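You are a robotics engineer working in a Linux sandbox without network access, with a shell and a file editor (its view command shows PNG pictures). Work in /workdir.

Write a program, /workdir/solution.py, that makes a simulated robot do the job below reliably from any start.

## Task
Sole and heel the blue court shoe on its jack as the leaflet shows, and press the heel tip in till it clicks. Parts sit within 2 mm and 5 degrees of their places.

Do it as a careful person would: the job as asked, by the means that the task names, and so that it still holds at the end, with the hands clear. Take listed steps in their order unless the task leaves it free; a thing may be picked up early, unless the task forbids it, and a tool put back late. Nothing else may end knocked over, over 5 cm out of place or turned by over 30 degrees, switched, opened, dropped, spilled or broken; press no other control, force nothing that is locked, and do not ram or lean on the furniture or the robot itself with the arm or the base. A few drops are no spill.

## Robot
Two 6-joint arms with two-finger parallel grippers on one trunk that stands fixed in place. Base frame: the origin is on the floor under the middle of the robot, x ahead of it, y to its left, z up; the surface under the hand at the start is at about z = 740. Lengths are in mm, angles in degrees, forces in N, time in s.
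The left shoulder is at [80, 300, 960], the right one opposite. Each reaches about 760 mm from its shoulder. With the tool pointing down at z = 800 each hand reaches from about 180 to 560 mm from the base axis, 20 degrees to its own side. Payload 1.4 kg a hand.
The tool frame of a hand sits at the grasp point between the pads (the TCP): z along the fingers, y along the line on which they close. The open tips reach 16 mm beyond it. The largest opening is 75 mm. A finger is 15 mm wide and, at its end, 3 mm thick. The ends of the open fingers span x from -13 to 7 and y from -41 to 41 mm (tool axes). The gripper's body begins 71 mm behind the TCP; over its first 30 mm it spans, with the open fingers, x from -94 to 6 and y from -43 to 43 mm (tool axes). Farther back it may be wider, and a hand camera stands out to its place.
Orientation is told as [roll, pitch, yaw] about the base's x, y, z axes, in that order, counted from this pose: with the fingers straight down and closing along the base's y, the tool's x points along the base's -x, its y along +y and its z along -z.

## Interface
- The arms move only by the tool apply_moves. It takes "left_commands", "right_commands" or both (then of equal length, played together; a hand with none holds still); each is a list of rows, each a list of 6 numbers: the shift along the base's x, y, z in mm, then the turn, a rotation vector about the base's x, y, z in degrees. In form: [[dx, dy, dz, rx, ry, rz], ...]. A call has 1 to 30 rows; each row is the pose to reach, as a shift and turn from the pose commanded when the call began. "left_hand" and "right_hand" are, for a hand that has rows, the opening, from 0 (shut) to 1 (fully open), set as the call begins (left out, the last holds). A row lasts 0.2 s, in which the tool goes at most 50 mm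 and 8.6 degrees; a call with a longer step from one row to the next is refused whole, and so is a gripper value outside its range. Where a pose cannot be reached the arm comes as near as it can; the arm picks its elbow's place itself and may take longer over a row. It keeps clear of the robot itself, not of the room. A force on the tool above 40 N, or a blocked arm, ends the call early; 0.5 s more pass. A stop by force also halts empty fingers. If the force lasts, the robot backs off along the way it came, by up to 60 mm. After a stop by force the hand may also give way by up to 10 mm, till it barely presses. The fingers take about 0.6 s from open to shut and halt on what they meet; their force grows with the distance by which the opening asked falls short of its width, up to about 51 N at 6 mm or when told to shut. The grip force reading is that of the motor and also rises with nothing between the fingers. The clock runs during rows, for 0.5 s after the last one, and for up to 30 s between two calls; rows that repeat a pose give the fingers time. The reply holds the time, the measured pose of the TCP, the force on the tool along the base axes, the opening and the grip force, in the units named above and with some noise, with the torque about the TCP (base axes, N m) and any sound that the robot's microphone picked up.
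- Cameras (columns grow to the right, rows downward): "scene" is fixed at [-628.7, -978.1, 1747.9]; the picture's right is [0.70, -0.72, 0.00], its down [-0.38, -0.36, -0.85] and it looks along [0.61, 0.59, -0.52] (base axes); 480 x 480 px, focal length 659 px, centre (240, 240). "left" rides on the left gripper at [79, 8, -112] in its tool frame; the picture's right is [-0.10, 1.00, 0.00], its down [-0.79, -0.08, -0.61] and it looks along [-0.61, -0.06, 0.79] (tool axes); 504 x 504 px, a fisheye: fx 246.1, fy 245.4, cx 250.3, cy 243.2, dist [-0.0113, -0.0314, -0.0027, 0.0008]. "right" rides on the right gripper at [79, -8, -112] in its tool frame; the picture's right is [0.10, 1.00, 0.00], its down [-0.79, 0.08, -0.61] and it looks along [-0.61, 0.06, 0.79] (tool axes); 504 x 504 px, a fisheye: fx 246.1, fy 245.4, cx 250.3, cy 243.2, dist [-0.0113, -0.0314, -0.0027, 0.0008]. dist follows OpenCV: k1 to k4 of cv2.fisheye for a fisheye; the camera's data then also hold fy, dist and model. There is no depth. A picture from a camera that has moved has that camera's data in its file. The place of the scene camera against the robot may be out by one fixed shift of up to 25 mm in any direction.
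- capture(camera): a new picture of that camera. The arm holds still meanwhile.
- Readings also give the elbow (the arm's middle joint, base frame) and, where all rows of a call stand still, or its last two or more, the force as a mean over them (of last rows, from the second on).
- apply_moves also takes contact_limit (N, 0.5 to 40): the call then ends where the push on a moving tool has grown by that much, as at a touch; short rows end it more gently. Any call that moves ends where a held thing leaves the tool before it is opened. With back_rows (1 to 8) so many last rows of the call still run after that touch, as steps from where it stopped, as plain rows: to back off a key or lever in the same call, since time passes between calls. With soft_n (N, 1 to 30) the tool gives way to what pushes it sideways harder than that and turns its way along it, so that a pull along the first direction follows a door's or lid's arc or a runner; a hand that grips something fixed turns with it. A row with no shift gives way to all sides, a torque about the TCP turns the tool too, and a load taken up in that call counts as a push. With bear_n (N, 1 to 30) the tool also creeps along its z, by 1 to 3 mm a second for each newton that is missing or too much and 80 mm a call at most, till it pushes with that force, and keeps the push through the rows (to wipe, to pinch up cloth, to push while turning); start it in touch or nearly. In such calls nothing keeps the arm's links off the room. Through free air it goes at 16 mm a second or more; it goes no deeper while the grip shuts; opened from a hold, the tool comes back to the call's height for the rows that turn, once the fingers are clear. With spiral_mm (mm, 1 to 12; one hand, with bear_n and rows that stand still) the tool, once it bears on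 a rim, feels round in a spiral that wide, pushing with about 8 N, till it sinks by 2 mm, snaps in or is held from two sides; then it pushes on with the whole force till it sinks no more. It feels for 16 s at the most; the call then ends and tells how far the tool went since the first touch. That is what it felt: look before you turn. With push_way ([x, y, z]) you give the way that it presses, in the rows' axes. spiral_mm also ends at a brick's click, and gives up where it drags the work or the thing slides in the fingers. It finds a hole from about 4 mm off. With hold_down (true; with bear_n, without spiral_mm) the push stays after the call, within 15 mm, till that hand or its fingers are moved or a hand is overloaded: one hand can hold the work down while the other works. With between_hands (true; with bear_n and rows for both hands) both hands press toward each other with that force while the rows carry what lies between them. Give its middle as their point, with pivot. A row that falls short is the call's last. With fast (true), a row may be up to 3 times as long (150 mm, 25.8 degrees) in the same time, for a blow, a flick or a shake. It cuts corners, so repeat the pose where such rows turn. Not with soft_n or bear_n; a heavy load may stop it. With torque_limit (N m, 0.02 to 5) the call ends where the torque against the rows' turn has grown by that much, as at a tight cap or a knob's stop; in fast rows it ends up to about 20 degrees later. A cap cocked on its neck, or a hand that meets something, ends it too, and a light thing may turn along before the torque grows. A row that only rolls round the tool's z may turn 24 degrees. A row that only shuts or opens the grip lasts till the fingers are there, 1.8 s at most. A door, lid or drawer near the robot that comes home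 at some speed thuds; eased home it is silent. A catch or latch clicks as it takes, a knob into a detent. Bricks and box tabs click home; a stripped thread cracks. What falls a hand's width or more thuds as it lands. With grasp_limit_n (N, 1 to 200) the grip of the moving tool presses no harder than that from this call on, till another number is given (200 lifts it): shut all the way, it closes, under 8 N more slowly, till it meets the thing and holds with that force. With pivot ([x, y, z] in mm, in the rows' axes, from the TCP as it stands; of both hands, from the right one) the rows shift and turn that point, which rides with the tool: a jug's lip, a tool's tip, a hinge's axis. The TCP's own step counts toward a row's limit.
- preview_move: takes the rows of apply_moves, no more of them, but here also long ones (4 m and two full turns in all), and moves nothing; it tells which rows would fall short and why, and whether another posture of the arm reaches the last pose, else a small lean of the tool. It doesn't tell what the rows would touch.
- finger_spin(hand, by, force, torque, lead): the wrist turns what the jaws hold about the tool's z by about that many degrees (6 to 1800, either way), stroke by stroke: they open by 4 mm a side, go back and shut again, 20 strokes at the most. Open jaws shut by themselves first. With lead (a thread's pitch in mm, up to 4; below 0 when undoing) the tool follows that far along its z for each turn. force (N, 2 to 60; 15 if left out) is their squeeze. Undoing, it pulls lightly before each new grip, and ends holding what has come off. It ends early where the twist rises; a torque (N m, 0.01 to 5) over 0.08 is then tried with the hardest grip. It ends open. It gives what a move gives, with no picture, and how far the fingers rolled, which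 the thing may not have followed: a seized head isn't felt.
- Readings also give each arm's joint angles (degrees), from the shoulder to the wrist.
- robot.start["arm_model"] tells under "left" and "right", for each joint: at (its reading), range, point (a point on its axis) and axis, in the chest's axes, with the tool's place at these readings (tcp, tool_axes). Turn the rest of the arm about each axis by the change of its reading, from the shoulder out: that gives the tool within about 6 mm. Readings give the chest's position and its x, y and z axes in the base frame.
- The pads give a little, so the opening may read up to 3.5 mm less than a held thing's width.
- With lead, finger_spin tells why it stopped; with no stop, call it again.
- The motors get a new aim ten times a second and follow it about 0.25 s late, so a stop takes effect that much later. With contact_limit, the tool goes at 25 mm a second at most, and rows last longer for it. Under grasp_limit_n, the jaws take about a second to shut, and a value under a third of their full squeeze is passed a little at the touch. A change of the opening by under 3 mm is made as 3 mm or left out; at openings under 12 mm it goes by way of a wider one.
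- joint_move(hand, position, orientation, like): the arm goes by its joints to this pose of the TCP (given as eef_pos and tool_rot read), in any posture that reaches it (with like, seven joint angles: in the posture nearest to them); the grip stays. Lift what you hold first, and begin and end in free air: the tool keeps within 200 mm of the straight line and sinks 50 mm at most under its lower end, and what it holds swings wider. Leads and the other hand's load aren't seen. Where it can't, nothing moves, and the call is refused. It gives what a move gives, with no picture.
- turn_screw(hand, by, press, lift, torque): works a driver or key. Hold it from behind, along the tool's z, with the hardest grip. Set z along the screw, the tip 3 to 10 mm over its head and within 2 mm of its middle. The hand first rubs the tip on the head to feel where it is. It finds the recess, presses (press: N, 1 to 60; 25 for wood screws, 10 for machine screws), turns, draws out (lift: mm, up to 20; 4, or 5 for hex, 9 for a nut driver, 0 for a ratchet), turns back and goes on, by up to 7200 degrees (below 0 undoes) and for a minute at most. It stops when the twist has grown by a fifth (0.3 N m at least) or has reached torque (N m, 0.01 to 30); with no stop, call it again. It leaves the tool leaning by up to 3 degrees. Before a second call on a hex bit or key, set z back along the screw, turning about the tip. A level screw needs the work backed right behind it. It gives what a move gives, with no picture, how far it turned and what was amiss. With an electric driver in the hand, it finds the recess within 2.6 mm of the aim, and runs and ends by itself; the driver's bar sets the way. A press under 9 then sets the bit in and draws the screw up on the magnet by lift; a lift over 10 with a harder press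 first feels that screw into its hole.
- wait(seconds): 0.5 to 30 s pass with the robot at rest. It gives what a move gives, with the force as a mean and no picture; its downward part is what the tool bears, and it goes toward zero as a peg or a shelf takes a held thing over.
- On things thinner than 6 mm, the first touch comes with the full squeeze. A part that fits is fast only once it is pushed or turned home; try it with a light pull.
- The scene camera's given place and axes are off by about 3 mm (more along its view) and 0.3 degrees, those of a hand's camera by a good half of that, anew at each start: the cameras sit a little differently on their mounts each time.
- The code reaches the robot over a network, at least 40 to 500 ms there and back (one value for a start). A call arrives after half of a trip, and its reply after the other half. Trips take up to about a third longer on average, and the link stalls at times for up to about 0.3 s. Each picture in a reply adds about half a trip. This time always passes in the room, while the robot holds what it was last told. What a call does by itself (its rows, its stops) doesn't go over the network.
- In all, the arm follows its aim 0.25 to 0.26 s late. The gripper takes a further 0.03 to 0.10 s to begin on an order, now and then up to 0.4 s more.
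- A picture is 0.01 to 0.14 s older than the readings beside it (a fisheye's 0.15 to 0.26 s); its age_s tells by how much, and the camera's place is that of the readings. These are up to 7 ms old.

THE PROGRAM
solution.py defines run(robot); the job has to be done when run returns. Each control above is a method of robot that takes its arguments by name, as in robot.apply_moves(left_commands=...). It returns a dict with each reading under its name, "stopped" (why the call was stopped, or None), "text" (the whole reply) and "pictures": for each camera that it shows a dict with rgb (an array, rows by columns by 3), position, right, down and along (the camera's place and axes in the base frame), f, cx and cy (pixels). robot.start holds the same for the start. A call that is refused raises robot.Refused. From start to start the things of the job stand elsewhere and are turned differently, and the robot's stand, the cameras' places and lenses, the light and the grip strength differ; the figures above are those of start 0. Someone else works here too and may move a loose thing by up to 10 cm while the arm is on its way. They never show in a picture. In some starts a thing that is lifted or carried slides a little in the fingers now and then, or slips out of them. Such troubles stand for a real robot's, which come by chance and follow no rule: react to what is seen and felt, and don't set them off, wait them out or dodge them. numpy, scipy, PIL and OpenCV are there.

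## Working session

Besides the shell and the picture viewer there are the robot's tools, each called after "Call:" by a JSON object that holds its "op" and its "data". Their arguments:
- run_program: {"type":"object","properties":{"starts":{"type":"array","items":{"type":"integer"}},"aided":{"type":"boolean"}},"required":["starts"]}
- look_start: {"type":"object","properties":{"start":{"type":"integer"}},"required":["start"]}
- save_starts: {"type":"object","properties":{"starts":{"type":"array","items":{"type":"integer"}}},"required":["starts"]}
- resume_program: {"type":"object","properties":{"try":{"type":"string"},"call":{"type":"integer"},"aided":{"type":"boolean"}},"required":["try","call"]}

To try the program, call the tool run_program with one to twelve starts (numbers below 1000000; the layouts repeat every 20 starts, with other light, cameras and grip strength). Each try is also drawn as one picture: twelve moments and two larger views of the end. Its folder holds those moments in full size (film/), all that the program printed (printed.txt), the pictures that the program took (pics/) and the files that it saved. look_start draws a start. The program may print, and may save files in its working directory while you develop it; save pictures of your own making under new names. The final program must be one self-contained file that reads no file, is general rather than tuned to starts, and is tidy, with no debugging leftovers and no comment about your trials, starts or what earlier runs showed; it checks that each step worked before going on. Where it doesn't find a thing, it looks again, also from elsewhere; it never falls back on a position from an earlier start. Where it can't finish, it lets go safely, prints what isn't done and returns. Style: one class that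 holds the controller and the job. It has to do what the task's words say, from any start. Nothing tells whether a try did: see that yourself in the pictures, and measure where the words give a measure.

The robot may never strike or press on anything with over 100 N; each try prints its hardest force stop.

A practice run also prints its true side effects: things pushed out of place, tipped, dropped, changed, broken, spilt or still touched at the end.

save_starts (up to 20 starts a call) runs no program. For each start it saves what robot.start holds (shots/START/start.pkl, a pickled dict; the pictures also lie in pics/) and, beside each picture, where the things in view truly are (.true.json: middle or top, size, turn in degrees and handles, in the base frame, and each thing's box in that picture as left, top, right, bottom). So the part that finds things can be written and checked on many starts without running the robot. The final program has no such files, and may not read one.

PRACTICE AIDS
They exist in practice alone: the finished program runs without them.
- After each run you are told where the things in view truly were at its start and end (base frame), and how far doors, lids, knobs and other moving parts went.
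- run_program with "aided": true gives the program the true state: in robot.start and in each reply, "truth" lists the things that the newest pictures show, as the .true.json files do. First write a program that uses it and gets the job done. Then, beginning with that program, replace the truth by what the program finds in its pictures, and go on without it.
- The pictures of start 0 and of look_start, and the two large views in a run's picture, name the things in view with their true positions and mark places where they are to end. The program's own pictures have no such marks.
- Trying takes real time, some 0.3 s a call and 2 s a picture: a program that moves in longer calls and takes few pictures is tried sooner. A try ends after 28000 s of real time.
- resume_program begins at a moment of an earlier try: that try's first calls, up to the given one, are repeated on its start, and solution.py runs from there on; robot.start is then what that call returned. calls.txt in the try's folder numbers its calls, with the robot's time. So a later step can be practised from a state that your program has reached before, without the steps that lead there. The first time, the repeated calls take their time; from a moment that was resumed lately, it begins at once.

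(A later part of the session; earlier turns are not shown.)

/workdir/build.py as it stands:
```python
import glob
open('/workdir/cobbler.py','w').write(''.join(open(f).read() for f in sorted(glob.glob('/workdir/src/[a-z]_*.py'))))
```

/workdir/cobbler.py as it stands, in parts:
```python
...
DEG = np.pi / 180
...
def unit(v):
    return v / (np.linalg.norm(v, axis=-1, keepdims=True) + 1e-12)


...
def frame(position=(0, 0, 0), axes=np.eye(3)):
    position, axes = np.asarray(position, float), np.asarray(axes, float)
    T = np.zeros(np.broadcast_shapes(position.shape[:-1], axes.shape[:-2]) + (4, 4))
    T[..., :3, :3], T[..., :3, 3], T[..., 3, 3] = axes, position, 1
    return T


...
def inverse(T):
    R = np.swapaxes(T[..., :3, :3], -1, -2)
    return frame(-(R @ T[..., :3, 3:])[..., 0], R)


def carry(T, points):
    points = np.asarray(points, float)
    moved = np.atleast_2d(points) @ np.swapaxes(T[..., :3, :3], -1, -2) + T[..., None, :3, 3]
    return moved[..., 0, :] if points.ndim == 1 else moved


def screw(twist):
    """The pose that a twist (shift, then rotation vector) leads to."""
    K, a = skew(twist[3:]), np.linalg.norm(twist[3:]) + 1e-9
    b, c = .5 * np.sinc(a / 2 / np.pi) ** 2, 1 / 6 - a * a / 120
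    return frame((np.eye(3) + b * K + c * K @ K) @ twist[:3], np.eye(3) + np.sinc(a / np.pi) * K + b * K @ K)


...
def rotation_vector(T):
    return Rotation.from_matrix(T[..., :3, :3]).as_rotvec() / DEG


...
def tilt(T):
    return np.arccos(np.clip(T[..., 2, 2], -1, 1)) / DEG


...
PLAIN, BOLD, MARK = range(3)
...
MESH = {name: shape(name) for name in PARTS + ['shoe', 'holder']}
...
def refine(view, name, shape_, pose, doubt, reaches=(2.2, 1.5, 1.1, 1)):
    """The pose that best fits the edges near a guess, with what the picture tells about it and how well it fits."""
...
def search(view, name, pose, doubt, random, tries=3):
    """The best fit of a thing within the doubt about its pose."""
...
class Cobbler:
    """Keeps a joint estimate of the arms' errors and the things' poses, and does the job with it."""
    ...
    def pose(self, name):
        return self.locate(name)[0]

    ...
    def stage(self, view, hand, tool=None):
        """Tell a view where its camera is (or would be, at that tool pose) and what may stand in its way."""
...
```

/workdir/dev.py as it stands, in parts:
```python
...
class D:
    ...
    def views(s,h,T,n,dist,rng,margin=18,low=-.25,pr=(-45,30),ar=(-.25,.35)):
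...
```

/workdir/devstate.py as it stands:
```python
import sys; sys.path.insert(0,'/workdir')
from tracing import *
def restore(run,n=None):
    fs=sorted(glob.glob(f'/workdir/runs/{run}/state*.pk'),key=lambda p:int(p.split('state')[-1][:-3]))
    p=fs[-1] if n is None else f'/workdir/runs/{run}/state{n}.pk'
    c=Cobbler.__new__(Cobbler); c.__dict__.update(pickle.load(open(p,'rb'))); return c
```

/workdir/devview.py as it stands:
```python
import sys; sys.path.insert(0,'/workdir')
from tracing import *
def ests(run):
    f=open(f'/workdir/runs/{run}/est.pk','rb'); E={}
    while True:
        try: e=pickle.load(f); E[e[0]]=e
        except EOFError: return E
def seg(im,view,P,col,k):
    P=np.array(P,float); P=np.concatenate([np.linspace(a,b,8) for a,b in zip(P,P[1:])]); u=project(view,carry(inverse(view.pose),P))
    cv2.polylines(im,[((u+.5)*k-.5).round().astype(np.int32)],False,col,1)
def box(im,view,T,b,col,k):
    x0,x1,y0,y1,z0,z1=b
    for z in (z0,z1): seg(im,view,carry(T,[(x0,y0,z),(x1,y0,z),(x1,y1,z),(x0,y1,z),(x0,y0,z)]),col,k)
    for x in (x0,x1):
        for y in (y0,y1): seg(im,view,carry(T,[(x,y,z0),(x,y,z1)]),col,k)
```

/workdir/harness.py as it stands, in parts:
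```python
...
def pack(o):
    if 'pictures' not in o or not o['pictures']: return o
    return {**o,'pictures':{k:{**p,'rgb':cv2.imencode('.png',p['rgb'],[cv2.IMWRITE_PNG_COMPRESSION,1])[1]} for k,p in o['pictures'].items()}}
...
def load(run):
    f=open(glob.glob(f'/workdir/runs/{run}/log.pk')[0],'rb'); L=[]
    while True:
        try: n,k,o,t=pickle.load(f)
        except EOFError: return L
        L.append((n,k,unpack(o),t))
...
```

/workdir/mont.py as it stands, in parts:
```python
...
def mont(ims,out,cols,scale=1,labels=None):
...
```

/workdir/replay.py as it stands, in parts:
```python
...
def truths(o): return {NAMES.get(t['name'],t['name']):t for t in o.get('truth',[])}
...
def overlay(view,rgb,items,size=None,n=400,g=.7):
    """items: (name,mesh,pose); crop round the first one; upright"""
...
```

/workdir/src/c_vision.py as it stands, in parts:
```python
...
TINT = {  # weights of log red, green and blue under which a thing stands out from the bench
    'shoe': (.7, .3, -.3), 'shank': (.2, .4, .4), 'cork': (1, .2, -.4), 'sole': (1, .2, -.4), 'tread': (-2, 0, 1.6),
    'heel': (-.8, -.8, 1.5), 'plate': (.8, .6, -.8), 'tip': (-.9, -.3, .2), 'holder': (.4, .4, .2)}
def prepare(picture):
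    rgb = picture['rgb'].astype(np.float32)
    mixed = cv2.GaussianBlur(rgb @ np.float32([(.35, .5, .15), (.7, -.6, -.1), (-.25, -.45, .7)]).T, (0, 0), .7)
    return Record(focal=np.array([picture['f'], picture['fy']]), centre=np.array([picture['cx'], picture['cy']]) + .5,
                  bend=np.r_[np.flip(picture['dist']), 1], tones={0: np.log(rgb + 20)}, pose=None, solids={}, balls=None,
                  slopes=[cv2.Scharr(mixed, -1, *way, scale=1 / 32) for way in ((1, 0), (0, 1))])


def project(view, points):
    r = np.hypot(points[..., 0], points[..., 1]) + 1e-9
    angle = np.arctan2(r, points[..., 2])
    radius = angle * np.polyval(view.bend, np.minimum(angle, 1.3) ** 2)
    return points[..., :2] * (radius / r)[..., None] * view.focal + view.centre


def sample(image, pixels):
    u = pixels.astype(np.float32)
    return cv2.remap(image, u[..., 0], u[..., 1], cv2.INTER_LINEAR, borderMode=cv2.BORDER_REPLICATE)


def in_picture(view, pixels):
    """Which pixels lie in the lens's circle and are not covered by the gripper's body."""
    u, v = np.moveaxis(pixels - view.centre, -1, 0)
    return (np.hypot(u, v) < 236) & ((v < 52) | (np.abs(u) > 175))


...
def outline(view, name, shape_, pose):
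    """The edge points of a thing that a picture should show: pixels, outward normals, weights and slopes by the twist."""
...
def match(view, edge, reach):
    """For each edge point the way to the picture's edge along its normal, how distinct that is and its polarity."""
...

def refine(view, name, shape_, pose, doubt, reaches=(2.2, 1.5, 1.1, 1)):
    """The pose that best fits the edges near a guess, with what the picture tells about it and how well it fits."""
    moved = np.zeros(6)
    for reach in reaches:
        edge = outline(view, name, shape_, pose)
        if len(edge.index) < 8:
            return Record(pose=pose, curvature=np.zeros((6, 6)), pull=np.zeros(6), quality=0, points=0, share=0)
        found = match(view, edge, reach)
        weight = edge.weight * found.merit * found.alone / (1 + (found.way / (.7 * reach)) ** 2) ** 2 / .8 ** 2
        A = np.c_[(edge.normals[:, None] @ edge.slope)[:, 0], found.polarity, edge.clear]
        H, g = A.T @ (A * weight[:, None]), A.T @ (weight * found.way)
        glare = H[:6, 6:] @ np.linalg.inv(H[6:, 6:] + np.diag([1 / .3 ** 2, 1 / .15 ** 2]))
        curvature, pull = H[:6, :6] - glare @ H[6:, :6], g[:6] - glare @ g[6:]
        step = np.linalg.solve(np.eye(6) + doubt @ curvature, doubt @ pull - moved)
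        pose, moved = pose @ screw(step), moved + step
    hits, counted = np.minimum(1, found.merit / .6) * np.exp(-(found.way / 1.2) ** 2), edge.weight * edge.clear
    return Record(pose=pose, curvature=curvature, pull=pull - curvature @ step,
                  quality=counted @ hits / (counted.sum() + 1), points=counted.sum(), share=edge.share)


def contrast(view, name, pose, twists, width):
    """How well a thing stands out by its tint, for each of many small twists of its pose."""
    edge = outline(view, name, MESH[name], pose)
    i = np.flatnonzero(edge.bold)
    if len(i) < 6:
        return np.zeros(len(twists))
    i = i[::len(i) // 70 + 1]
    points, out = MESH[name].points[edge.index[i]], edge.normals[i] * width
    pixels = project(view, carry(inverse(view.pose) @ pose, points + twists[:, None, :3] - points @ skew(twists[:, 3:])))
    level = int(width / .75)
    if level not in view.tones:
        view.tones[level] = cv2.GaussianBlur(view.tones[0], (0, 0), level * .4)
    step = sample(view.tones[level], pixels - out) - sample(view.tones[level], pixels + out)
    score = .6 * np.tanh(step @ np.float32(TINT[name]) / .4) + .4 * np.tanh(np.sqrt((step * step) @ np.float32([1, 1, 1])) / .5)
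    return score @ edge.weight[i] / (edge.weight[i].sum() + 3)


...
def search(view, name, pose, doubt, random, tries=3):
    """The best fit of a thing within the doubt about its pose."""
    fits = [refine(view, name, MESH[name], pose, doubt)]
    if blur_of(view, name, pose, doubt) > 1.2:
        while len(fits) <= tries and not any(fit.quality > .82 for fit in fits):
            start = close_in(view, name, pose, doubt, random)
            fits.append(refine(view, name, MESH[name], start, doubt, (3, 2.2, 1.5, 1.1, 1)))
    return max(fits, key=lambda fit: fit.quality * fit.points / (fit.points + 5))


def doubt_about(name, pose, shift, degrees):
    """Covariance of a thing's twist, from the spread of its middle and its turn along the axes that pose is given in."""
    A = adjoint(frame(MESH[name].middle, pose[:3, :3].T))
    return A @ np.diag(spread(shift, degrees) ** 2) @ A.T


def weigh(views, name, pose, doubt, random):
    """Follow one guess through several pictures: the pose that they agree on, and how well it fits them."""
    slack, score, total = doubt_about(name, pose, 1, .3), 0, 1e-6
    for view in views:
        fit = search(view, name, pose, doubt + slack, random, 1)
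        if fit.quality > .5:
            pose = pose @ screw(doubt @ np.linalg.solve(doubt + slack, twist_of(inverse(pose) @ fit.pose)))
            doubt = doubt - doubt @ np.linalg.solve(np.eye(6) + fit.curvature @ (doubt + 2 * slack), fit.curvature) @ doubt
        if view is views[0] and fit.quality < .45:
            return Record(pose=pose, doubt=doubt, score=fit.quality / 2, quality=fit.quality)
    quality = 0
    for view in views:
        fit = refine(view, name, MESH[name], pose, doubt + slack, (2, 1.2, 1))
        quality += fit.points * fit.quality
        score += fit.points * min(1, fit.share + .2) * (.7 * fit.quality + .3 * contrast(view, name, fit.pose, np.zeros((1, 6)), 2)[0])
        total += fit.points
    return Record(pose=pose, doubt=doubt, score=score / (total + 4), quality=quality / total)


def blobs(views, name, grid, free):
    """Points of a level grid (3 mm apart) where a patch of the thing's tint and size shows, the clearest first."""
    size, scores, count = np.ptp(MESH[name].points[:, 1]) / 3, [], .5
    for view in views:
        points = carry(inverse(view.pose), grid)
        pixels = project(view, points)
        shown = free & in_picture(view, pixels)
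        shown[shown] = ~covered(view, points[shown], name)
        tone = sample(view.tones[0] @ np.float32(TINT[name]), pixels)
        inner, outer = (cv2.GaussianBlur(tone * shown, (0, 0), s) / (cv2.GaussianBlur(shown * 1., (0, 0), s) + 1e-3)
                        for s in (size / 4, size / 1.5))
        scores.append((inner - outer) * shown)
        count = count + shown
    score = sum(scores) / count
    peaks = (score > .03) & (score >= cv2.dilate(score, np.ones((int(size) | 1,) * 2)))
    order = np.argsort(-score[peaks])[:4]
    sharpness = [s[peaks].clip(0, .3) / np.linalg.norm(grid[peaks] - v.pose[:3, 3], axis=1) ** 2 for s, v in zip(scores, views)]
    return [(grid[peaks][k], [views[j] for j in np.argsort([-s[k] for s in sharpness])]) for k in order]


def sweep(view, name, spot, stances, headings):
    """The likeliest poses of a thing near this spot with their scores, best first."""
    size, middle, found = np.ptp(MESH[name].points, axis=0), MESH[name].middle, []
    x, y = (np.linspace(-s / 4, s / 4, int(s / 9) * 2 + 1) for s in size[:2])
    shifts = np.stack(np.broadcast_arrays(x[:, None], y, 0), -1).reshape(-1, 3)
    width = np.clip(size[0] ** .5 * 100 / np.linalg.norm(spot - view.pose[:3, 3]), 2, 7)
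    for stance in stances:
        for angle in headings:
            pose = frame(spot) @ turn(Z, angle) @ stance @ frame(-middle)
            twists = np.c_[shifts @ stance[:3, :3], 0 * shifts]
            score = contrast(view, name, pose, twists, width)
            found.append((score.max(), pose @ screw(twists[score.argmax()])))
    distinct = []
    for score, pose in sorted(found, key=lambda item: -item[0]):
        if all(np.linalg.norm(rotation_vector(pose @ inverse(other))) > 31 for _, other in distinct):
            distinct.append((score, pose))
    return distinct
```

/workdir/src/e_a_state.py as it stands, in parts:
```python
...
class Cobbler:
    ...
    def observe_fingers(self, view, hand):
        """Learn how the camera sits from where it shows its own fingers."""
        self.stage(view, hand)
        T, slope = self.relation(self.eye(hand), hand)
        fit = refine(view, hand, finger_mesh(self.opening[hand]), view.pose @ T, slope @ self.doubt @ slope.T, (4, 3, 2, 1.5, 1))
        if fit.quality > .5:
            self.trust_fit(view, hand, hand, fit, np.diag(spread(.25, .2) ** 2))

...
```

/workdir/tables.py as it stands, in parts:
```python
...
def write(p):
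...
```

View /workdir/v/a.png

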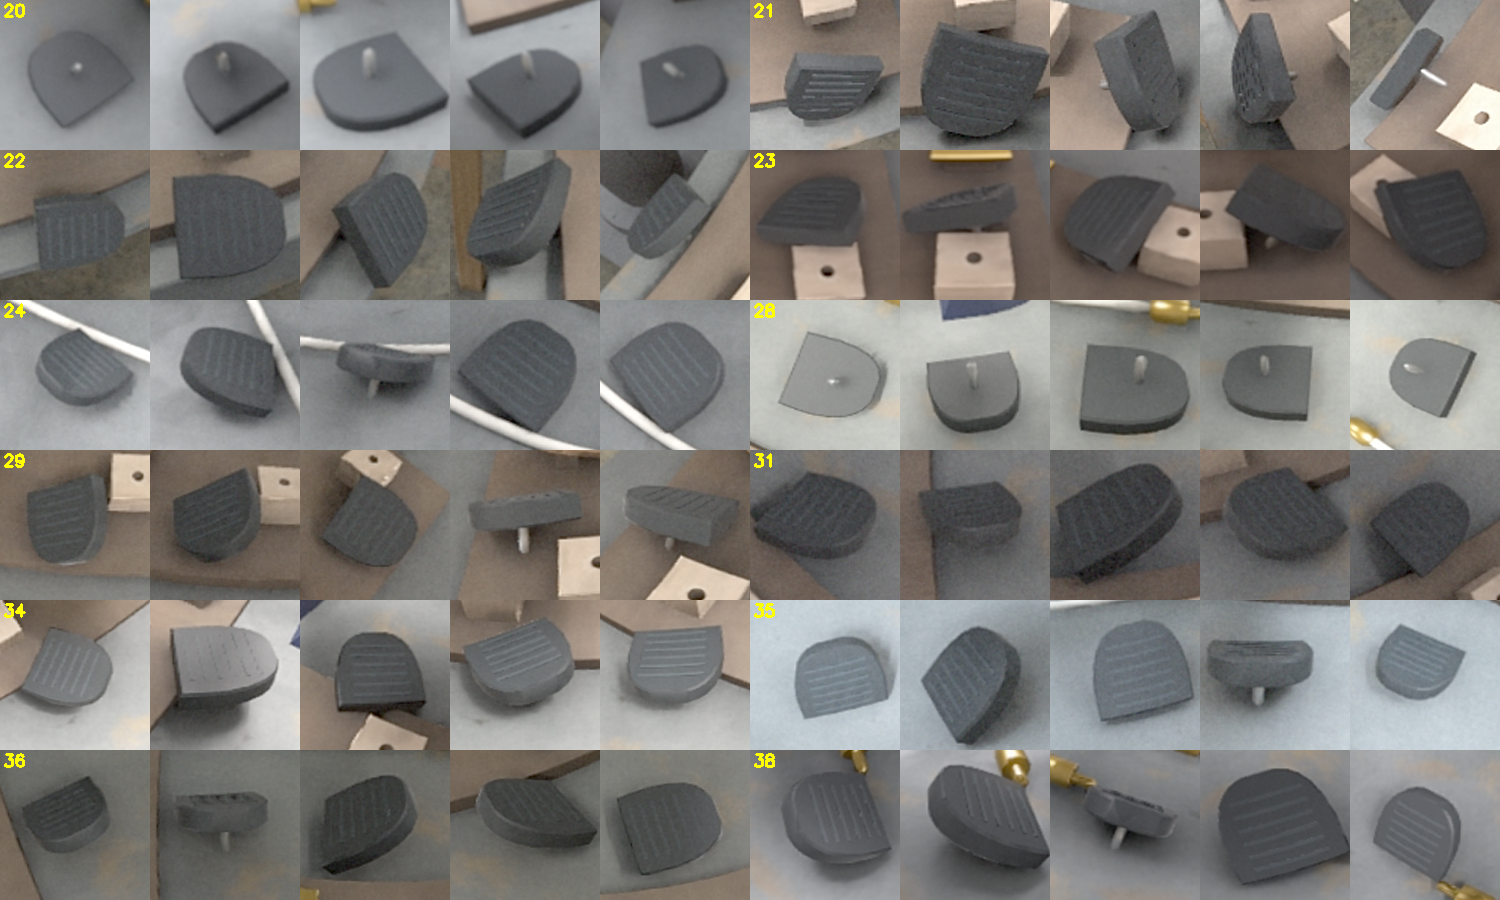

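```bash
cd /workdir; cp src/c_vision.py v/c_vision_old.py; python3 - <<'E'
p='src/c_vision.py'; s=open(p).read()
i=s.index('def sweep(')
s=s[:i]+'''def silhouette(views, name, poses, width):
    """How well a thing's outline stands out in several pictures, over a width in mm, for each of many poses."""
    body, sums = MESH[name], np.zeros((2, len(poses)))
    i = np.flatnonzero((body.kind != PLAIN) & (body.weight > .5))
    i = i[::len(i) // 75 + 1]
    for view in views:
        T = inverse(view.pose) @ poses
        eye = inverse(T)[:, :3, 3]
        first, second = (eye @ n[i].T > (n[i] * body.points[i]).sum(1) for n in body.normals)
        k, j = np.nonzero((first != second) | (first & (body.kind[i] == MARK)))
        ray = eye[k] - body.points[i[j]]
        out = np.cross(body.along[i[j]], unit(ray))
        weight = np.linalg.norm(out, axis=1)
        out *= (width * np.sign((out * body.outward[i[j]]).sum(1)) / (weight + 1e-6))[:, None]
        pixels = project(view, np.einsum('kab,skb->ska', T[k, :3, :3], np.array([-ray - out, out - ray])))
        weight *= in_picture(view, pixels[0])
        u, v = np.moveaxis(pixels.clip(0, len(view.tones[0]) - 1) + .5, -1, 0).astype(int)
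        inner, outer = blurred(view, width * view.focal[0] / np.linalg.norm(T[0, :3, 3]))[v, u]
        sums += [np.bincount(k, w, len(poses)) for w in (weight * standing_out(name, inner - outer), weight)]
    return sums[0] / (sums[1] + 4 * len(views))


def anneal(views, name, spot, poses, random):
    """Breed poses of a thing round this spot, from these turns, till they match the pictures. Gives the distinct best."""
    size, middle = np.ptp(MESH[name].points, axis=0), MESH[name].middle
    poses = frame(spot + random.normal(size=(len(poses), 3)) * [3, 3, 5]) @ poses
    poses = poses @ frame(random.normal(size=(len(poses), 3)) * size * [.13, .13, 0])
    for width in size[0] ** .5 * np.array([.85, .7, .55, .45, .35, .28]):
        score = silhouette(views, name, poses @ frame(-middle), width)
        order = np.argsort(-score)[:400]
        turns = poses[order, :3, :3].reshape(-1, 9)
        rank = np.tril(turns @ turns.T > 1 + 2 * np.cos(30 * DEG), -1).sum(1)
        best = order[np.argsort(.006 * rank - score[order])[:60]]
        found = [(score[k], poses[k] @ frame(-middle)) for k in order[rank == 0]]
        steps = random.normal(size=(12, len(best), 6)) * width * .4 * np.linspace(0, 1.5, 12)[:, None, None] ** .5
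        poses = (poses[best] @ frame(steps[..., :3], Rotation.from_rotvec(steps[..., 3:].reshape(-1, 3) * 2.5 / size[0])
                                     .as_matrix().reshape(12, -1, 3, 3))).reshape(-1, 4, 4)
    return found
'''
s=s.replace('''def contrast(view''','''def blurred(view, width):
    level = int(width / .75)
    if level not in view.tones:
        view.tones[level] = cv2.GaussianBlur(view.tones[0], (0, 0), level * .4)
    return view.tones[level]


def standing_out(name, step):
    return .6 * np.tanh(step @ np.float32(TINT[name]) / .4) + .4 * np.tanh(np.sqrt((step * step) @ np.float32([1, 1, 1])) / .5)


def contrast(view''')
a=s.index("    level = int(width / .75)\n    if level not in view.tones:\n        view.tones[level] = cv2.GaussianBlur(view.tones[0], (0, 0), level * .4)\n    step")
b=s.index("    return score @ edge.weight[i]")
s=s[:a]+"    score = standing_out(name, sample(blurred(view, width), pixels - out) - sample(blurred(view, width), pixels + out))\n"+s[b:]
open(p,'w').write(s)
E
python3 build.py
cat > /tmp/mk13.py <<'E'
import sys; sys.path.insert(0,'/workdir')
from devview import *
from devstate import restore
for s in (20,21,22,23,24,28,29,31,34,35,36,38):
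    run=f'013_start{s}'; L=load(run); E=ests(run); T={}
    for l in L: T.update(truths(l[2]))
    c=restore(run); c.views=[]; V=[]
    for n,l in enumerate(L):
        if l[0]=='capture' and 'right' in l[2]['pictures'] and n in E: V.append((n,l[3],pack(l[2])['pictures']['right'],E[n]))
    pickle.dump((c.__dict__,T,V),open(f'v/d13_{s}.pk','wb'))
E
python3 /tmp/mk13.py
cat > ds13.py <<'E'
"""dev only: close and far views of the tip from run 013"""
from replay import *
S13=(20,21,22,23,24,28,29,31,34,35,36,38)
def data(s):
    d,T,V=pickle.load(open(f'/workdir/v/d13_{s}.pk','rb')); c=Cobbler.__new__(Cobbler); c.__dict__.update(d); c.poses.pop('tip',None)
    off=(carry(c.pose('cork'),MESH['cork'].middle)-T['cork']['centre'])*[1,1,0]; views={}
    for n,tag,p,e in V:
        p=dict(p,rgb=cv2.imdecode(p['rgb'],1)); v=prepare(p); v.rgb=p['rgb']; c.opening=e[5]; c.stage(v,'right',e[3]['right']); views.setdefault(tag,[]).append(v)
    views['']=views[''][-4:]
    return c,T,off,views
def truepose(t,off): return t['centre']+off,t['tilt'],(t['yaw'])%360-180
E
cat > /tmp/t3.py <<'E'
import sys; sys.path.insert(0,'/workdir')
from ds13 import *
rng=np.random.default_rng(0); ims=[]
for s in S13:
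    c,T,off,V=data(s); p,tl,yaw=truepose(T['tip'],off); views=V['tip'][:3]; t=time.process_time()
    F=anneal(views,'tip',p*[1,1,0]+[0,0,752]+rng.normal(size=3)*3,frame(axes=Rotation.random(4000,random_state=rng).as_matrix()),rng); t1=time.process_time()-t
    R=[]
    for sc,P in F[:5]:
        f=weigh(views,'tip',P,doubt_about('tip',P,1.2,5),rng); R.append((f.score,sc,f))
    k=max(range(len(R)),key=lambda k:R[k][0]); f=R[k][2]
    print(s,'%.1f %.1f'%(t1,time.process_time()-t),'true',tl,yaw,'| k',k,'d',carry(f.pose,MESH['tip'].middle)-p,'t%.0f'%tilt(f.pose),'h%.0f'%(np.arctan2(f.pose[1,0],f.pose[0,0])/DEG),'q%.2f'%f.quality,' '.join('%.2f/%.2f'%r[:2] for r in R))
    ims+=[overlay(v,v.rgb,[('tip',MESH['tip'],f.pose)],size=100,n=150,g=.55) for v in V['tip']]
mont(ims,'v/a.png',10)
E
python3 /tmp/t3.py
```

```text
20 0.3 0.6 true 180 25.0 | k 0 d [ 1.35 -0.26  1.05] t179 h25 q0.82 0.78/0.67 0.60/0.60 0.20/0.56 0.44/0.53
21 0.3 0.8 true 59 133.0 | k 3 d [-1.51 -0.19 -1.82] t53 h28 q0.37 0.33/0.63 0.32/0.56 0.36/0.56 0.40/0.55
22 0.3 0.6 true 44 -102.0 | k 1 d [-0.03 -1.29 -0.81] t44 h-103 q0.83 0.69/0.51 0.74/0.48 0.21/0.46 0.45/0.44 0.21/0.44
23 0.3 0.6 true 35 -28.0 | k 0 d [ 2.82  0.47 -1.26] t35 h-25 q0.74 0.67/0.55 0.21/0.53 0.44/0.51
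24 0.3 0.7 true 34 72.0 | k 0 d [-0.11  0.69 -0.65] t33 h71 q0.77 0.73/0.68 0.68/0.65 0.19/0.60 0.45/0.60 0.22/0.59
28 0.3 0.8 true 180 -174.0 | k 1 d [ -3.56   0.83 -11.79] t1 h-175 q0.89 0.82/0.69 0.84/0.66 0.42/0.59 0.50/0.59 0.52/0.56
29 0.3 0.7 true 36 -172.0 | k 0 d [-0.3  -0.19 -1.73] t37 h-172 q0.79 0.69/0.58 0.65/0.53 0.18/0.49 0.20/0.48 0.43/0.45
31 0.3 0.7 true 26 -161.0 | k 0 d [-0.98  0.64  0.07] t27 h-162 q0.76 0.71/0.62 0.22/0.54 0.42/0.52 0.40/0.50 0.21/0.49
34 0.3 0.6 true 12 -59.0 | k 1 d [ 0.32  0.77 -0.58] t13 h-60 q0.78 0.59/0.63 0.68/0.62 0.21/0.53 0.19/0.52 0.20/0.49
35 0.3 0.7 true 34 -81.0 | k 0 d [-5.   -2.02  0.21] t35 h-82 q0.86 0.82/0.72 0.77/0.67 0.41/0.64 0.21/0.62 0.46/0.61
36 0.3 0.8 true 34 -176.0 | k 1 d [ 0.89  0.04 -2.14] t33 h-175 q0.75 0.65/0.53 0.70/0.52 0.43/0.50 0.21/0.49 0.37/0.48
38 0.3 0.8 true 34 89.0 | k 0 d [ 0.94  0.11 -0.89] t33 h88 q0.79 0.69/0.54 0.63/0.52 0.22/0.50 0.40/0.48 0.22/0.47
```

```bash
cd /workdir; cat > /tmp/t4.py <<'E'
import sys; sys.path.insert(0,'/workdir')
from ds13 import *
rng=np.random.default_rng(0); ims=[]
for s in (21,):
    c,T,off,V=data(s); p,tl,yaw=truepose(T['tip'],off); views=V['tip'][:3]
    for rep in range(3):
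        F=anneal(views,'tip',p*[1,1,0]+[0,0,752]+rng.normal(size=3)*3,frame(axes=Rotation.random(4000,random_state=rng).as_matrix()),rng)
        for sc,P in F[:3]:
            f=weigh(views,'tip',P,doubt_about('tip',P,1.2,5),rng); print('%.2f %.2f'%(sc,f.score),carry(P,MESH['tip'].middle)-p,tilt(P),np.arctan2(P[1,0],P[0,0])/DEG,[ '%.2f'%refine(v,'tip',MESH['tip'],P,doubt_about('tip',P,1.2,5)).quality for v in V['tip']])
            if rep==0: ims+=[overlay(v,v.rgb,[('tip',MESH['tip'],P)],size=100,n=280,g=.55) for v in V['tip']]
mont(ims,'v/a.png',5)
E
python3 /tmp/t4.py
```

```text
0.64 0.47 [-2.64  0.22 -3.52] 53.92721285144732 144.09479681749625 ['0.50', '0.38', '0.36', '0.46', '0.39']
0.59 0.45 [-3.03  0.28 -2.71] 57.31381464644627 76.27901338194687 ['0.58', '0.40', '0.25', '0.42', '0.60']
0.56 0.35 [-3.   -1.54 -1.99] 48.21789626690554 -99.57901609155195 ['0.37', '0.23', '0.32', '0.31', '0.65']
0.64 0.45 [-3.48  0.69 -4.  ] 52.751900866227 139.33742079842153 ['0.40', '0.46', '0.37', '0.43', '0.40']
0.57 0.47 [-2.27  1.57 -2.15] 48.73940836936722 72.40776156606967 ['0.48', '0.41', '0.46', '0.50', '0.69']
0.57 0.22 [-3.07 -1.36 -1.74] 47.70829902244398 -103.46341197500516 ['0.38', '0.25', '0.36', '0.39', '0.62']
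0.63 0.48 [-3.08 -0.12 -2.55] 51.28427289096914 145.00036497758822 ['0.64', '0.45', '0.24', '0.48', '0.41']
0.57 0.36 [-2.43 -0.24 -2.99] 50.00824257083164 -100.8386640497795 ['0.49', '0.24', '0.24', '0.27', '0.68']
0.56 0.43 [-3.21  0.5  -2.69] 51.77207045645939 78.50652451878803 ['0.37', '0.39', '0.30', '0.43', '0.53']
```

View /workdir/v/a.png

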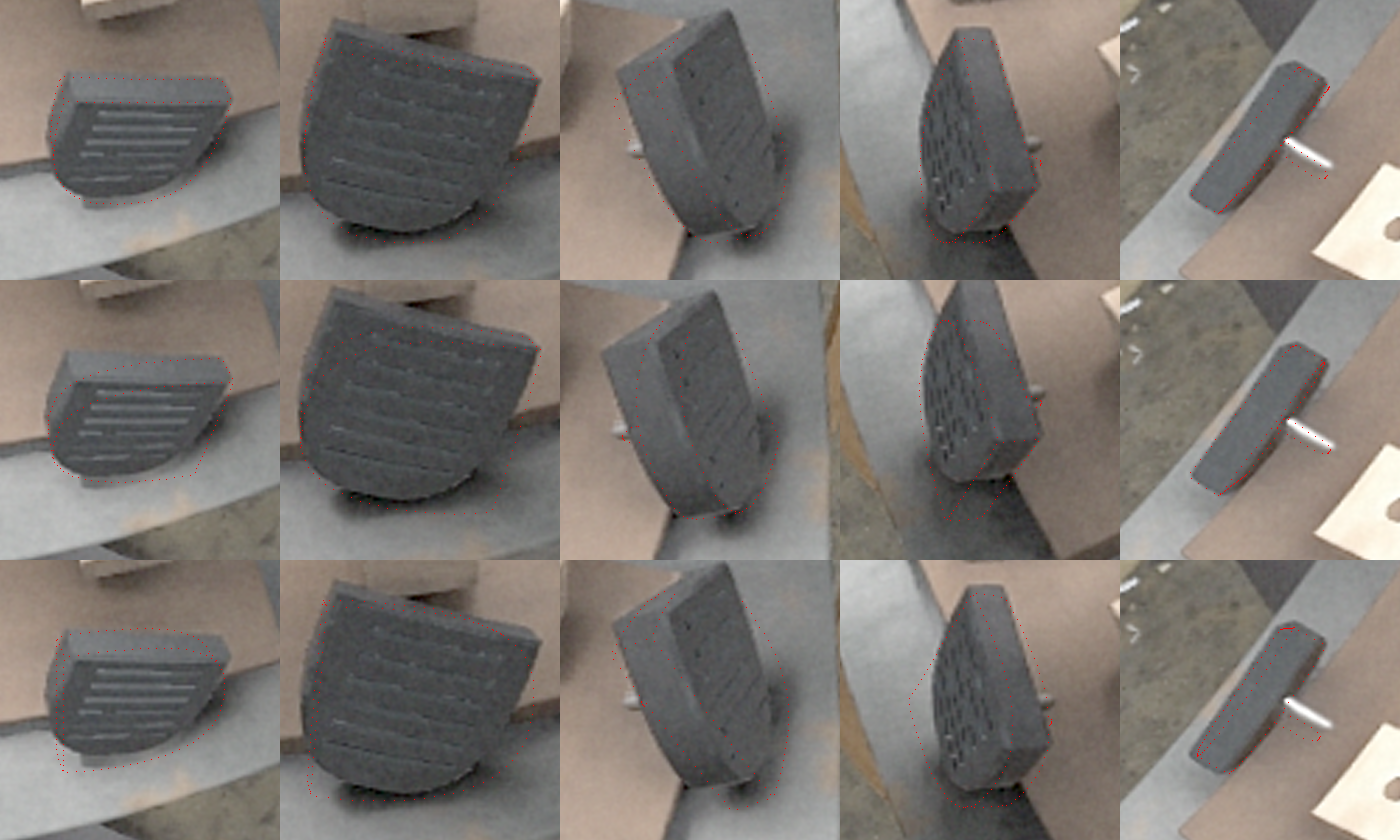

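```bash
cd /workdir; python3 - <<'E'
p='src/c_vision.py'; s=open(p).read()
a=s.index('def refine('); b=s.index('def blurred(')
s=s[:a]+'''def evidence(view, name, body, pose, reach):
    """What the edges of one picture within this reach tell about a thing's twist, and how well they fit."""
    edge = outline(view, name, body, pose)
    if len(edge.index) < 8:
        return Record(curvature=np.zeros((6, 6)), pull=np.zeros(6), quality=0, points=0, share=0)
    found = match(view, edge, reach)
    weight = edge.weight * found.merit * found.alone / (1 + (found.way / (.7 * reach)) ** 2) ** 2 / .8 ** 2
    A = np.c_[(edge.normals[:, None] @ edge.slope)[:, 0], found.polarity, edge.clear]
    H, g = A.T @ (A * weight[:, None]), A.T @ (weight * found.way)
    glare = H[:6, 6:] @ np.linalg.inv(H[6:, 6:] + np.diag([1 / .3 ** 2, 1 / .15 ** 2]))
    hits, counted = np.minimum(1, found.merit / .6) * np.exp(-(found.way / 1.2) ** 2), edge.weight * edge.clear
    return Record(curvature=H[:6, :6] - glare @ H[6:, :6], pull=g[:6] - glare @ g[6:],
                  quality=counted @ hits / (counted.sum() + 1), points=counted.sum(), share=edge.share)


def refine(views, name, body, pose, doubt, reaches=(2.2, 1.5, 1.1, 1)):
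    """The pose that best fits the edges near a guess, with what the pictures tell about it."""
    moved = np.zeros(6)
    for reach in reaches:
        fits = [evidence(view, name, body, pose, reach) for view in views]
        curvature, pull = sum(fit.curvature for fit in fits), sum(fit.pull for fit in fits)
        step = np.linalg.solve(np.eye(6) + doubt @ curvature, doubt @ pull - moved)
        pose, moved = pose @ screw(step), moved + step
    return Record(**{**vars(fits[0]), 'pose': pose, 'curvature': curvature, 'pull': pull - curvature @ step})


'''+s[b:]
s=s.replace("fits = [refine(view, name","fits = [refine([view], name").replace("fits.append(refine(view, name","fits.append(refine([view], name")
a=s.index('def weigh('); b=s.index('def blobs(')
s=s[:a]+'''def weigh(views, name, pose):
    """Follow one guess through several pictures: the pose that they agree on, and how well it fits them."""
    size, slack = np.ptp(MESH[name].points[:, 0]), doubt_about(name, pose, 1, .4)
    doubt = doubt_about(name, pose, 3, 300 / size + 1)
    joint = refine(views, name, MESH[name], pose, doubt, (5, 4, 3, 3, 2.2, 2.2, 1.5))
    doubt = np.linalg.inv(np.linalg.inv(doubt) + joint.curvature / 4) + slack
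    fits = [refine([view], name, MESH[name], joint.pose, doubt, (2, 1.2, 1)) for view in views]
    points = np.array([fit.points for fit in fits])
    scores = np.array([min(1, fit.share + .2) * (.7 * fit.quality + .3 * contrast(view, name, fit.pose, np.zeros((1, 6)), 2)[0])
                       for fit, view in zip(fits, views)])
    return Record(pose=joint.pose, doubt=doubt, score=points @ scores / (points.sum() + 4), merit=points @ (scores - .4))


'''+s[b:]
s=s.replace("np.array([.85, .7, .55, .45, .35, .28])","np.array([.85, .7, .55, .42, .32, .24, .18, .14])")
s=s.replace("steps = random.normal(size=(12, len(best), 6)) * width * .4 *","steps = random.normal(size=(12, len(best), 6)) * (width * .3 + .4) *")
open(p,'w').write(s)
p='src/e_a_state.py'; s=open(p).read()
s=s.replace("fit = refine(view, hand,","fit = refine([view], hand,")
open(p,'w').write(s)
E
python3 build.py
cat > /tmp/t3.py <<'E'
import sys; sys.path.insert(0,'/workdir')
from ds13 import *
rng=np.random.default_rng(int(sys.argv[2])); ims=[]
for s in S13:
    c,T,off,V=data(s); p,tl,yaw=truepose(T['tip'],off); views=eval(sys.argv[1]); t=time.process_time()
    F=anneal(views,'tip',p*[1,1,0]+[0,0,752]+rng.normal(size=3)*3,frame(axes=Rotation.random(4000,random_state=rng).as_matrix()),rng); t1=time.process_time()-t
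    R=[]
    for sc,P in F[:4]:
        f=weigh(views,'tip',P); R.append((f.score,f.merit,sc,f))
    k=max(range(len(R)),key=lambda k:R[k][1]); f=R[k][3]
    print(s,'%.1f %.1f'%(t1,time.process_time()-t),'true',tl,yaw,'| k',k,'d',carry(f.pose,MESH['tip'].middle)-p,'t%.0f'%tilt(f.pose),'h%.0f'%(np.arctan2(f.pose[1,0],f.pose[0,0])/DEG),' '.join('%.2f/%.0f/%.2f'%r[:3] for r in R))
    ims+=[overlay(v,v.rgb,[('tip',MESH['tip'],f.pose)],size=100,n=150,g=.55) for v in V['tip']]
mont(ims,'v/a.png',10)
E
python3 /tmp/t3.py "V['tip'][:3]" 0; python3 /tmp/t3.py "V['']" 0
```

```text
20 0.4 0.6 true 180 25.0 | k 0 d [ 1.45 -0.27  1.15] t179 h25 0.79/106/0.61 0.53/33/0.47 0.45/16/0.45
21 0.4 0.6 true 59 133.0 | k 3 d [-1.54  0.96 -1.37] t54 h73 0.45/12/0.49 0.39/-0/0.44 0.41/5/0.43 0.48/19/0.42
22 0.4 0.6 true 44 -102.0 | k 1 d [-0.02 -0.86 -1.15] t43 h-102 0.69/71/0.51 0.74/74/0.49 0.44/11/0.35
23 0.4 0.6 true 35 -28.0 | k 0 d [ 2.46  0.76 -0.49] t35 h-25 0.67/65/0.48 0.43/9/0.41 0.46/17/0.39
24 0.3 0.6 true 34 72.0 | k 0 d [-2.36 -5.29 11.27] t148 h66 0.61/57/0.50 0.57/40/0.48 0.45/14/0.47 0.47/17/0.46
28 0.4 0.6 true 180 -174.0 | k 0 d [-3.65  0.8   0.7 ] t179 h-175 0.82/114/0.69 0.84/107/0.54 0.53/36/0.46 0.50/28/0.45
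29 0.3 0.6 true 36 -172.0 | k 1 d [-1.87  7.28  8.92] t143 h-172 0.67/58/0.50 0.64/60/0.42 0.45/13/0.37 0.42/6/0.36
31 0.4 0.6 true 26 -161.0 | k 1 d [-1.25  0.63  0.36] t27 h-163 0.64/67/0.54 0.71/75/0.52 0.44/11/0.42 0.39/-1/0.39
34 0.4 0.6 true 12 -59.0 | k 0 d [ 0.1   0.9  -0.11] t11 h-59 0.65/50/0.59 0.61/46/0.50 0.36/-6/0.38
35 0.4 0.6 true 34 -81.0 | k 0 d [-5.02 -2.25  0.44] t35 h-82 0.81/98/0.71 0.76/97/0.68 0.48/23/0.49 0.50/26/0.49
36 0.4 0.7 true 34 -176.0 | k 3 d [-0.42  1.03  0.18] t34 h-176 0.49/21/0.41 0.64/60/0.38 0.44/12/0.38 0.70/68/0.36
38 0.3 0.6 true 34 89.0 | k 1 d [ 0.62  0.55 -0.14] t34 h89 0.63/59/0.45 0.69/68/0.43 0.51/27/0.36 0.38/-3/0.36
20 0.5 0.7 true 180 25.0 | k 0 d [ 1.37 -1.16  0.19] t178 h26 0.85/47/0.56 0.67/30/0.46 0.56/19/0.44 0.61/21/0.43
21 0.4 0.7 true 59 133.0 | k 0 d [-1.3   1.16 -1.48] t57 h135 0.78/64/0.55 0.67/46/0.53 0.64/42/0.52 0.72/53/0.50
22 0.4 0.7 true 44 -102.0 | k 0 d [-7.72 -0.74  7.2 ] t142 h-103 0.58/26/0.31 0.47/12/0.31 0.45/9/0.31 0.46/9/0.30
23 0.4 0.8 true 35 -28.0 | k 0 d [ 2.77  0.5  -0.9 ] t36 h-27 0.67/71/0.41 0.56/46/0.38 0.47/17/0.35 0.52/27/0.33
24 0.4 0.8 true 34 72.0 | k 1 d [ 0.45  0.9  -0.42] t33 h73 0.68/52/0.54 0.72/54/0.50 0.62/42/0.50 0.62/40/0.48
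28 0.4 0.7 true 180 -174.0 | k 0 d [-3.52  0.93  0.1 ] t179 h-175 0.82/66/0.66 0.60/32/0.46 0.58/28/0.43
29 0.4 0.8 true 36 -172.0 | k 0 d [-0.5   0.55 -2.12] t34 h-173 0.63/54/0.40 0.54/36/0.39 0.40/1/0.34 0.41/4/0.32
31 0.4 0.8 true 26 -161.0 | k 1 d [-1.59  0.24 -0.4 ] t26 h-161 0.64/55/0.44 0.68/60/0.44 0.49/22/0.34 0.52/29/0.33
34 0.4 0.6 true 12 -59.0 | k 1 d [ 0.07  0.96 -2.91] t8 h-59 0.73/71/0.67 0.77/75/0.65
35 0.4 0.6 true 34 -81.0 | k 0 d [-4.86 -2.31 -1.03] t32 h-82 0.88/91/0.65 0.76/73/0.62
36 0.4 0.7 true 34 -176.0 | k 0 d [-0.39  0.9  -0.66] t34 h-176 0.78/79/0.56 0.72/74/0.54 0.56/35/0.40
38 0.4 0.7 true 34 89.0 | k 2 d [ 1.38 -1.74 -7.57] t23 h-4 0.51/21/0.41 0.50/19/0.40 0.53/22/0.38 0.47/14/0.37
```

```bash
cd /workdir; cat > /tmp/t4.py <<'E'
import sys; sys.path.insert(0,'/workdir')
from ds13 import *
rng=np.random.default_rng(0); ims=[]
for s in (21,24,36):
    c,T,off,V=data(s); p,tl,yaw=truepose(T['tip'],off); views=V['']
    F=anneal(views,'tip',p*[1,1,0]+[0,0,752]+rng.normal(size=3)*3,frame(axes=Rotation.random(8000,random_state=rng).as_matrix()),rng)
    f=max([weigh(views,'tip',P) for _,P in F[:4]],key=lambda f:f.merit-(tilt(f.pose)>90)*30); print(s,f.score,tilt(f.pose))
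    for v in V['']+V['tip']:
        g=search(v,'tip',f.pose,doubt_about('tip',f.pose,2,2),rng); d=carry(g.pose,MESH['tip'].middle)-carry(f.pose,MESH['tip'].middle)
        print('  q%.2f n%d'%(g.quality,g.points),d@v.pose[:3,:3],rotation_vector(g.pose@inverse(f.pose)))
    if s==21: ims=[overlay(v,v.rgb,[('tip',MESH['tip'],search(v,'tip',f.pose,doubt_about('tip',f.pose,2,2),rng).pose)],size=100,n=300,g=.55) for v in V['tip']]
mont(ims,'v/a.png',5)
E
python3 /tmp/t4.py; grep look runs/013_start21/trace.txt | tail -9 | cut -c1-200
```

```text
21 0.7838837257904578 57.33216404736033
  q0.90 n19 [-0.03  0.19  0.14] [-0.39 -0.34 -0.39]
  q0.74 n57 [-0.02  0.06 -0.01] [ 0.32 -0.17 -0.07]
  q0.89 n31 [-0.17  0.19  0.19] [0.36 0.2  0.6 ]
  q0.90 n49 [-0.04 -0.16 -0.07] [-0.13  0.35  0.27]
  q0.89 n77 [-0.11 -0.06  0.51] [-0.42 -0.58 -0.64]
  q0.84 n80 [-0.08  0.1   0.92] [ 0.03 -0.4  -0.86]
  q0.80 n64 [0.06 0.33 0.65] [-0.55 -0.53 -1.57]
  q0.88 n76 [-0.05  0.49 -0.07] [-0.19 -0.67 -0.38]
  q0.72 n67 [-0.15 -0.06 -0.12] [-0.15 -3.08 -0.17]
24 0.7079891608972564 32.74980748048285
  q0.72 n42 [ 0.5  -0.04 -0.41] [ 0.29  0.32 -0.75]
  q0.72 n38 [ 1.26  0.12 -0.38] [ 1.15 -1.29 -0.72]
  q0.75 n34 [0.08 0.07 0.01] [ 0.   -0.22 -0.44]
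  q0.82 n43 [0.17 0.03 0.17] [ 0.57  0.07 -2.68]
  q0.84 n76 [ 0.08 -0.77 -0.12] [ 1.17  0.48 -3.67]
  q0.80 n80 [ 0.99  0.74 -0.03] [ 1.37 -1.34 -2.91]
  q0.71 n69 [-1.06  1.38 -1.43] [-0.02 -0.53 -1.4 ]
  q0.67 n75 [-0.53  1.68 -0.93] [ 1.41  1.86 -1.38]
  q0.68 n78 [-0.87  1.63 -0.81] [-1.2  -0.55 -0.85]
36 0.7177433637462851 145.6497258376669
  q0.82 n62 [-0.12 -0.25  0.26] [ 0.4  -0.64  0.27]
  q0.81 n53 [-0.17 -0.12  0.32] [-0.72 -0.14 -0.44]
  q0.63 n49 [-0.95  2.64  2.83] [-0.8  -0.52 -0.03]
  q0.78 n63 [-0.14  0.07  0.12] [-0.25  0.9  -0.29]
  q0.78 n82 [ 0.19 -0.6   1.26] [-0.72 -0.81  0.06]
  q0.61 n67 [ 0.14 -0.77  2.59] [-1.4  -1.98 -1.6 ]
  q0.69 n91 [-0.14 -0.13  0.97] [-1.93  1.26 -0.85]
  q0.77 n88 [ 0.16 -0.35  1.24] [0.74 0.05 0.13]
  q0.64 n85 [-0.2   0.9  -0.51] [ 0.68  0.27 -0.07]
25  look r sho 0.93/130 |  0.1s
27  look r sho 0.59/108 hee 0.90/95 tre 0.81/96 cor 0.93/146 pla 0.84/73 hol 0.85/48 |  0.4s
29  look r sho 0.83/106 hee 0.91/139 tre 0.66/101 cor 0.87/118 pla 0.89/106 hol 0.79/53 |  0.2s
31  look r sho 0.85/72 hee 0.93/143 tre 0.69/97 cor 0.88/111 pla 0.92/96 tip 0.79/45 hol 0.96/45 |  0.3s
34  look r hee 0.92/22 tre 0.83/40 cor 0.86/144 pla 0.85/93 tip! 0.37/73 hol 0.94/69 |  0.2s
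36  look r sho 0.68/42 hee 0.69/97 tre 0.75/62 cor 0.87/135 pla 0.84/77 tip! 0.36/79 hol 0.88/68 |  0.2s
38  look r hee 0.86/112 cor 0.94/40 pla 0.90/95 tip! 0.30/78 hol 0.76/25 |  0.2s
40  look r hee 0.83/112 tre 0.75/59 cor 0.86/104 pla 0.90/96 tip! 0.34/78 hol 0.75/71 |  0.2s
42  look r cor 0.88/144 tip! 0.28/64 hol 0.83/67 |  0.1s
```

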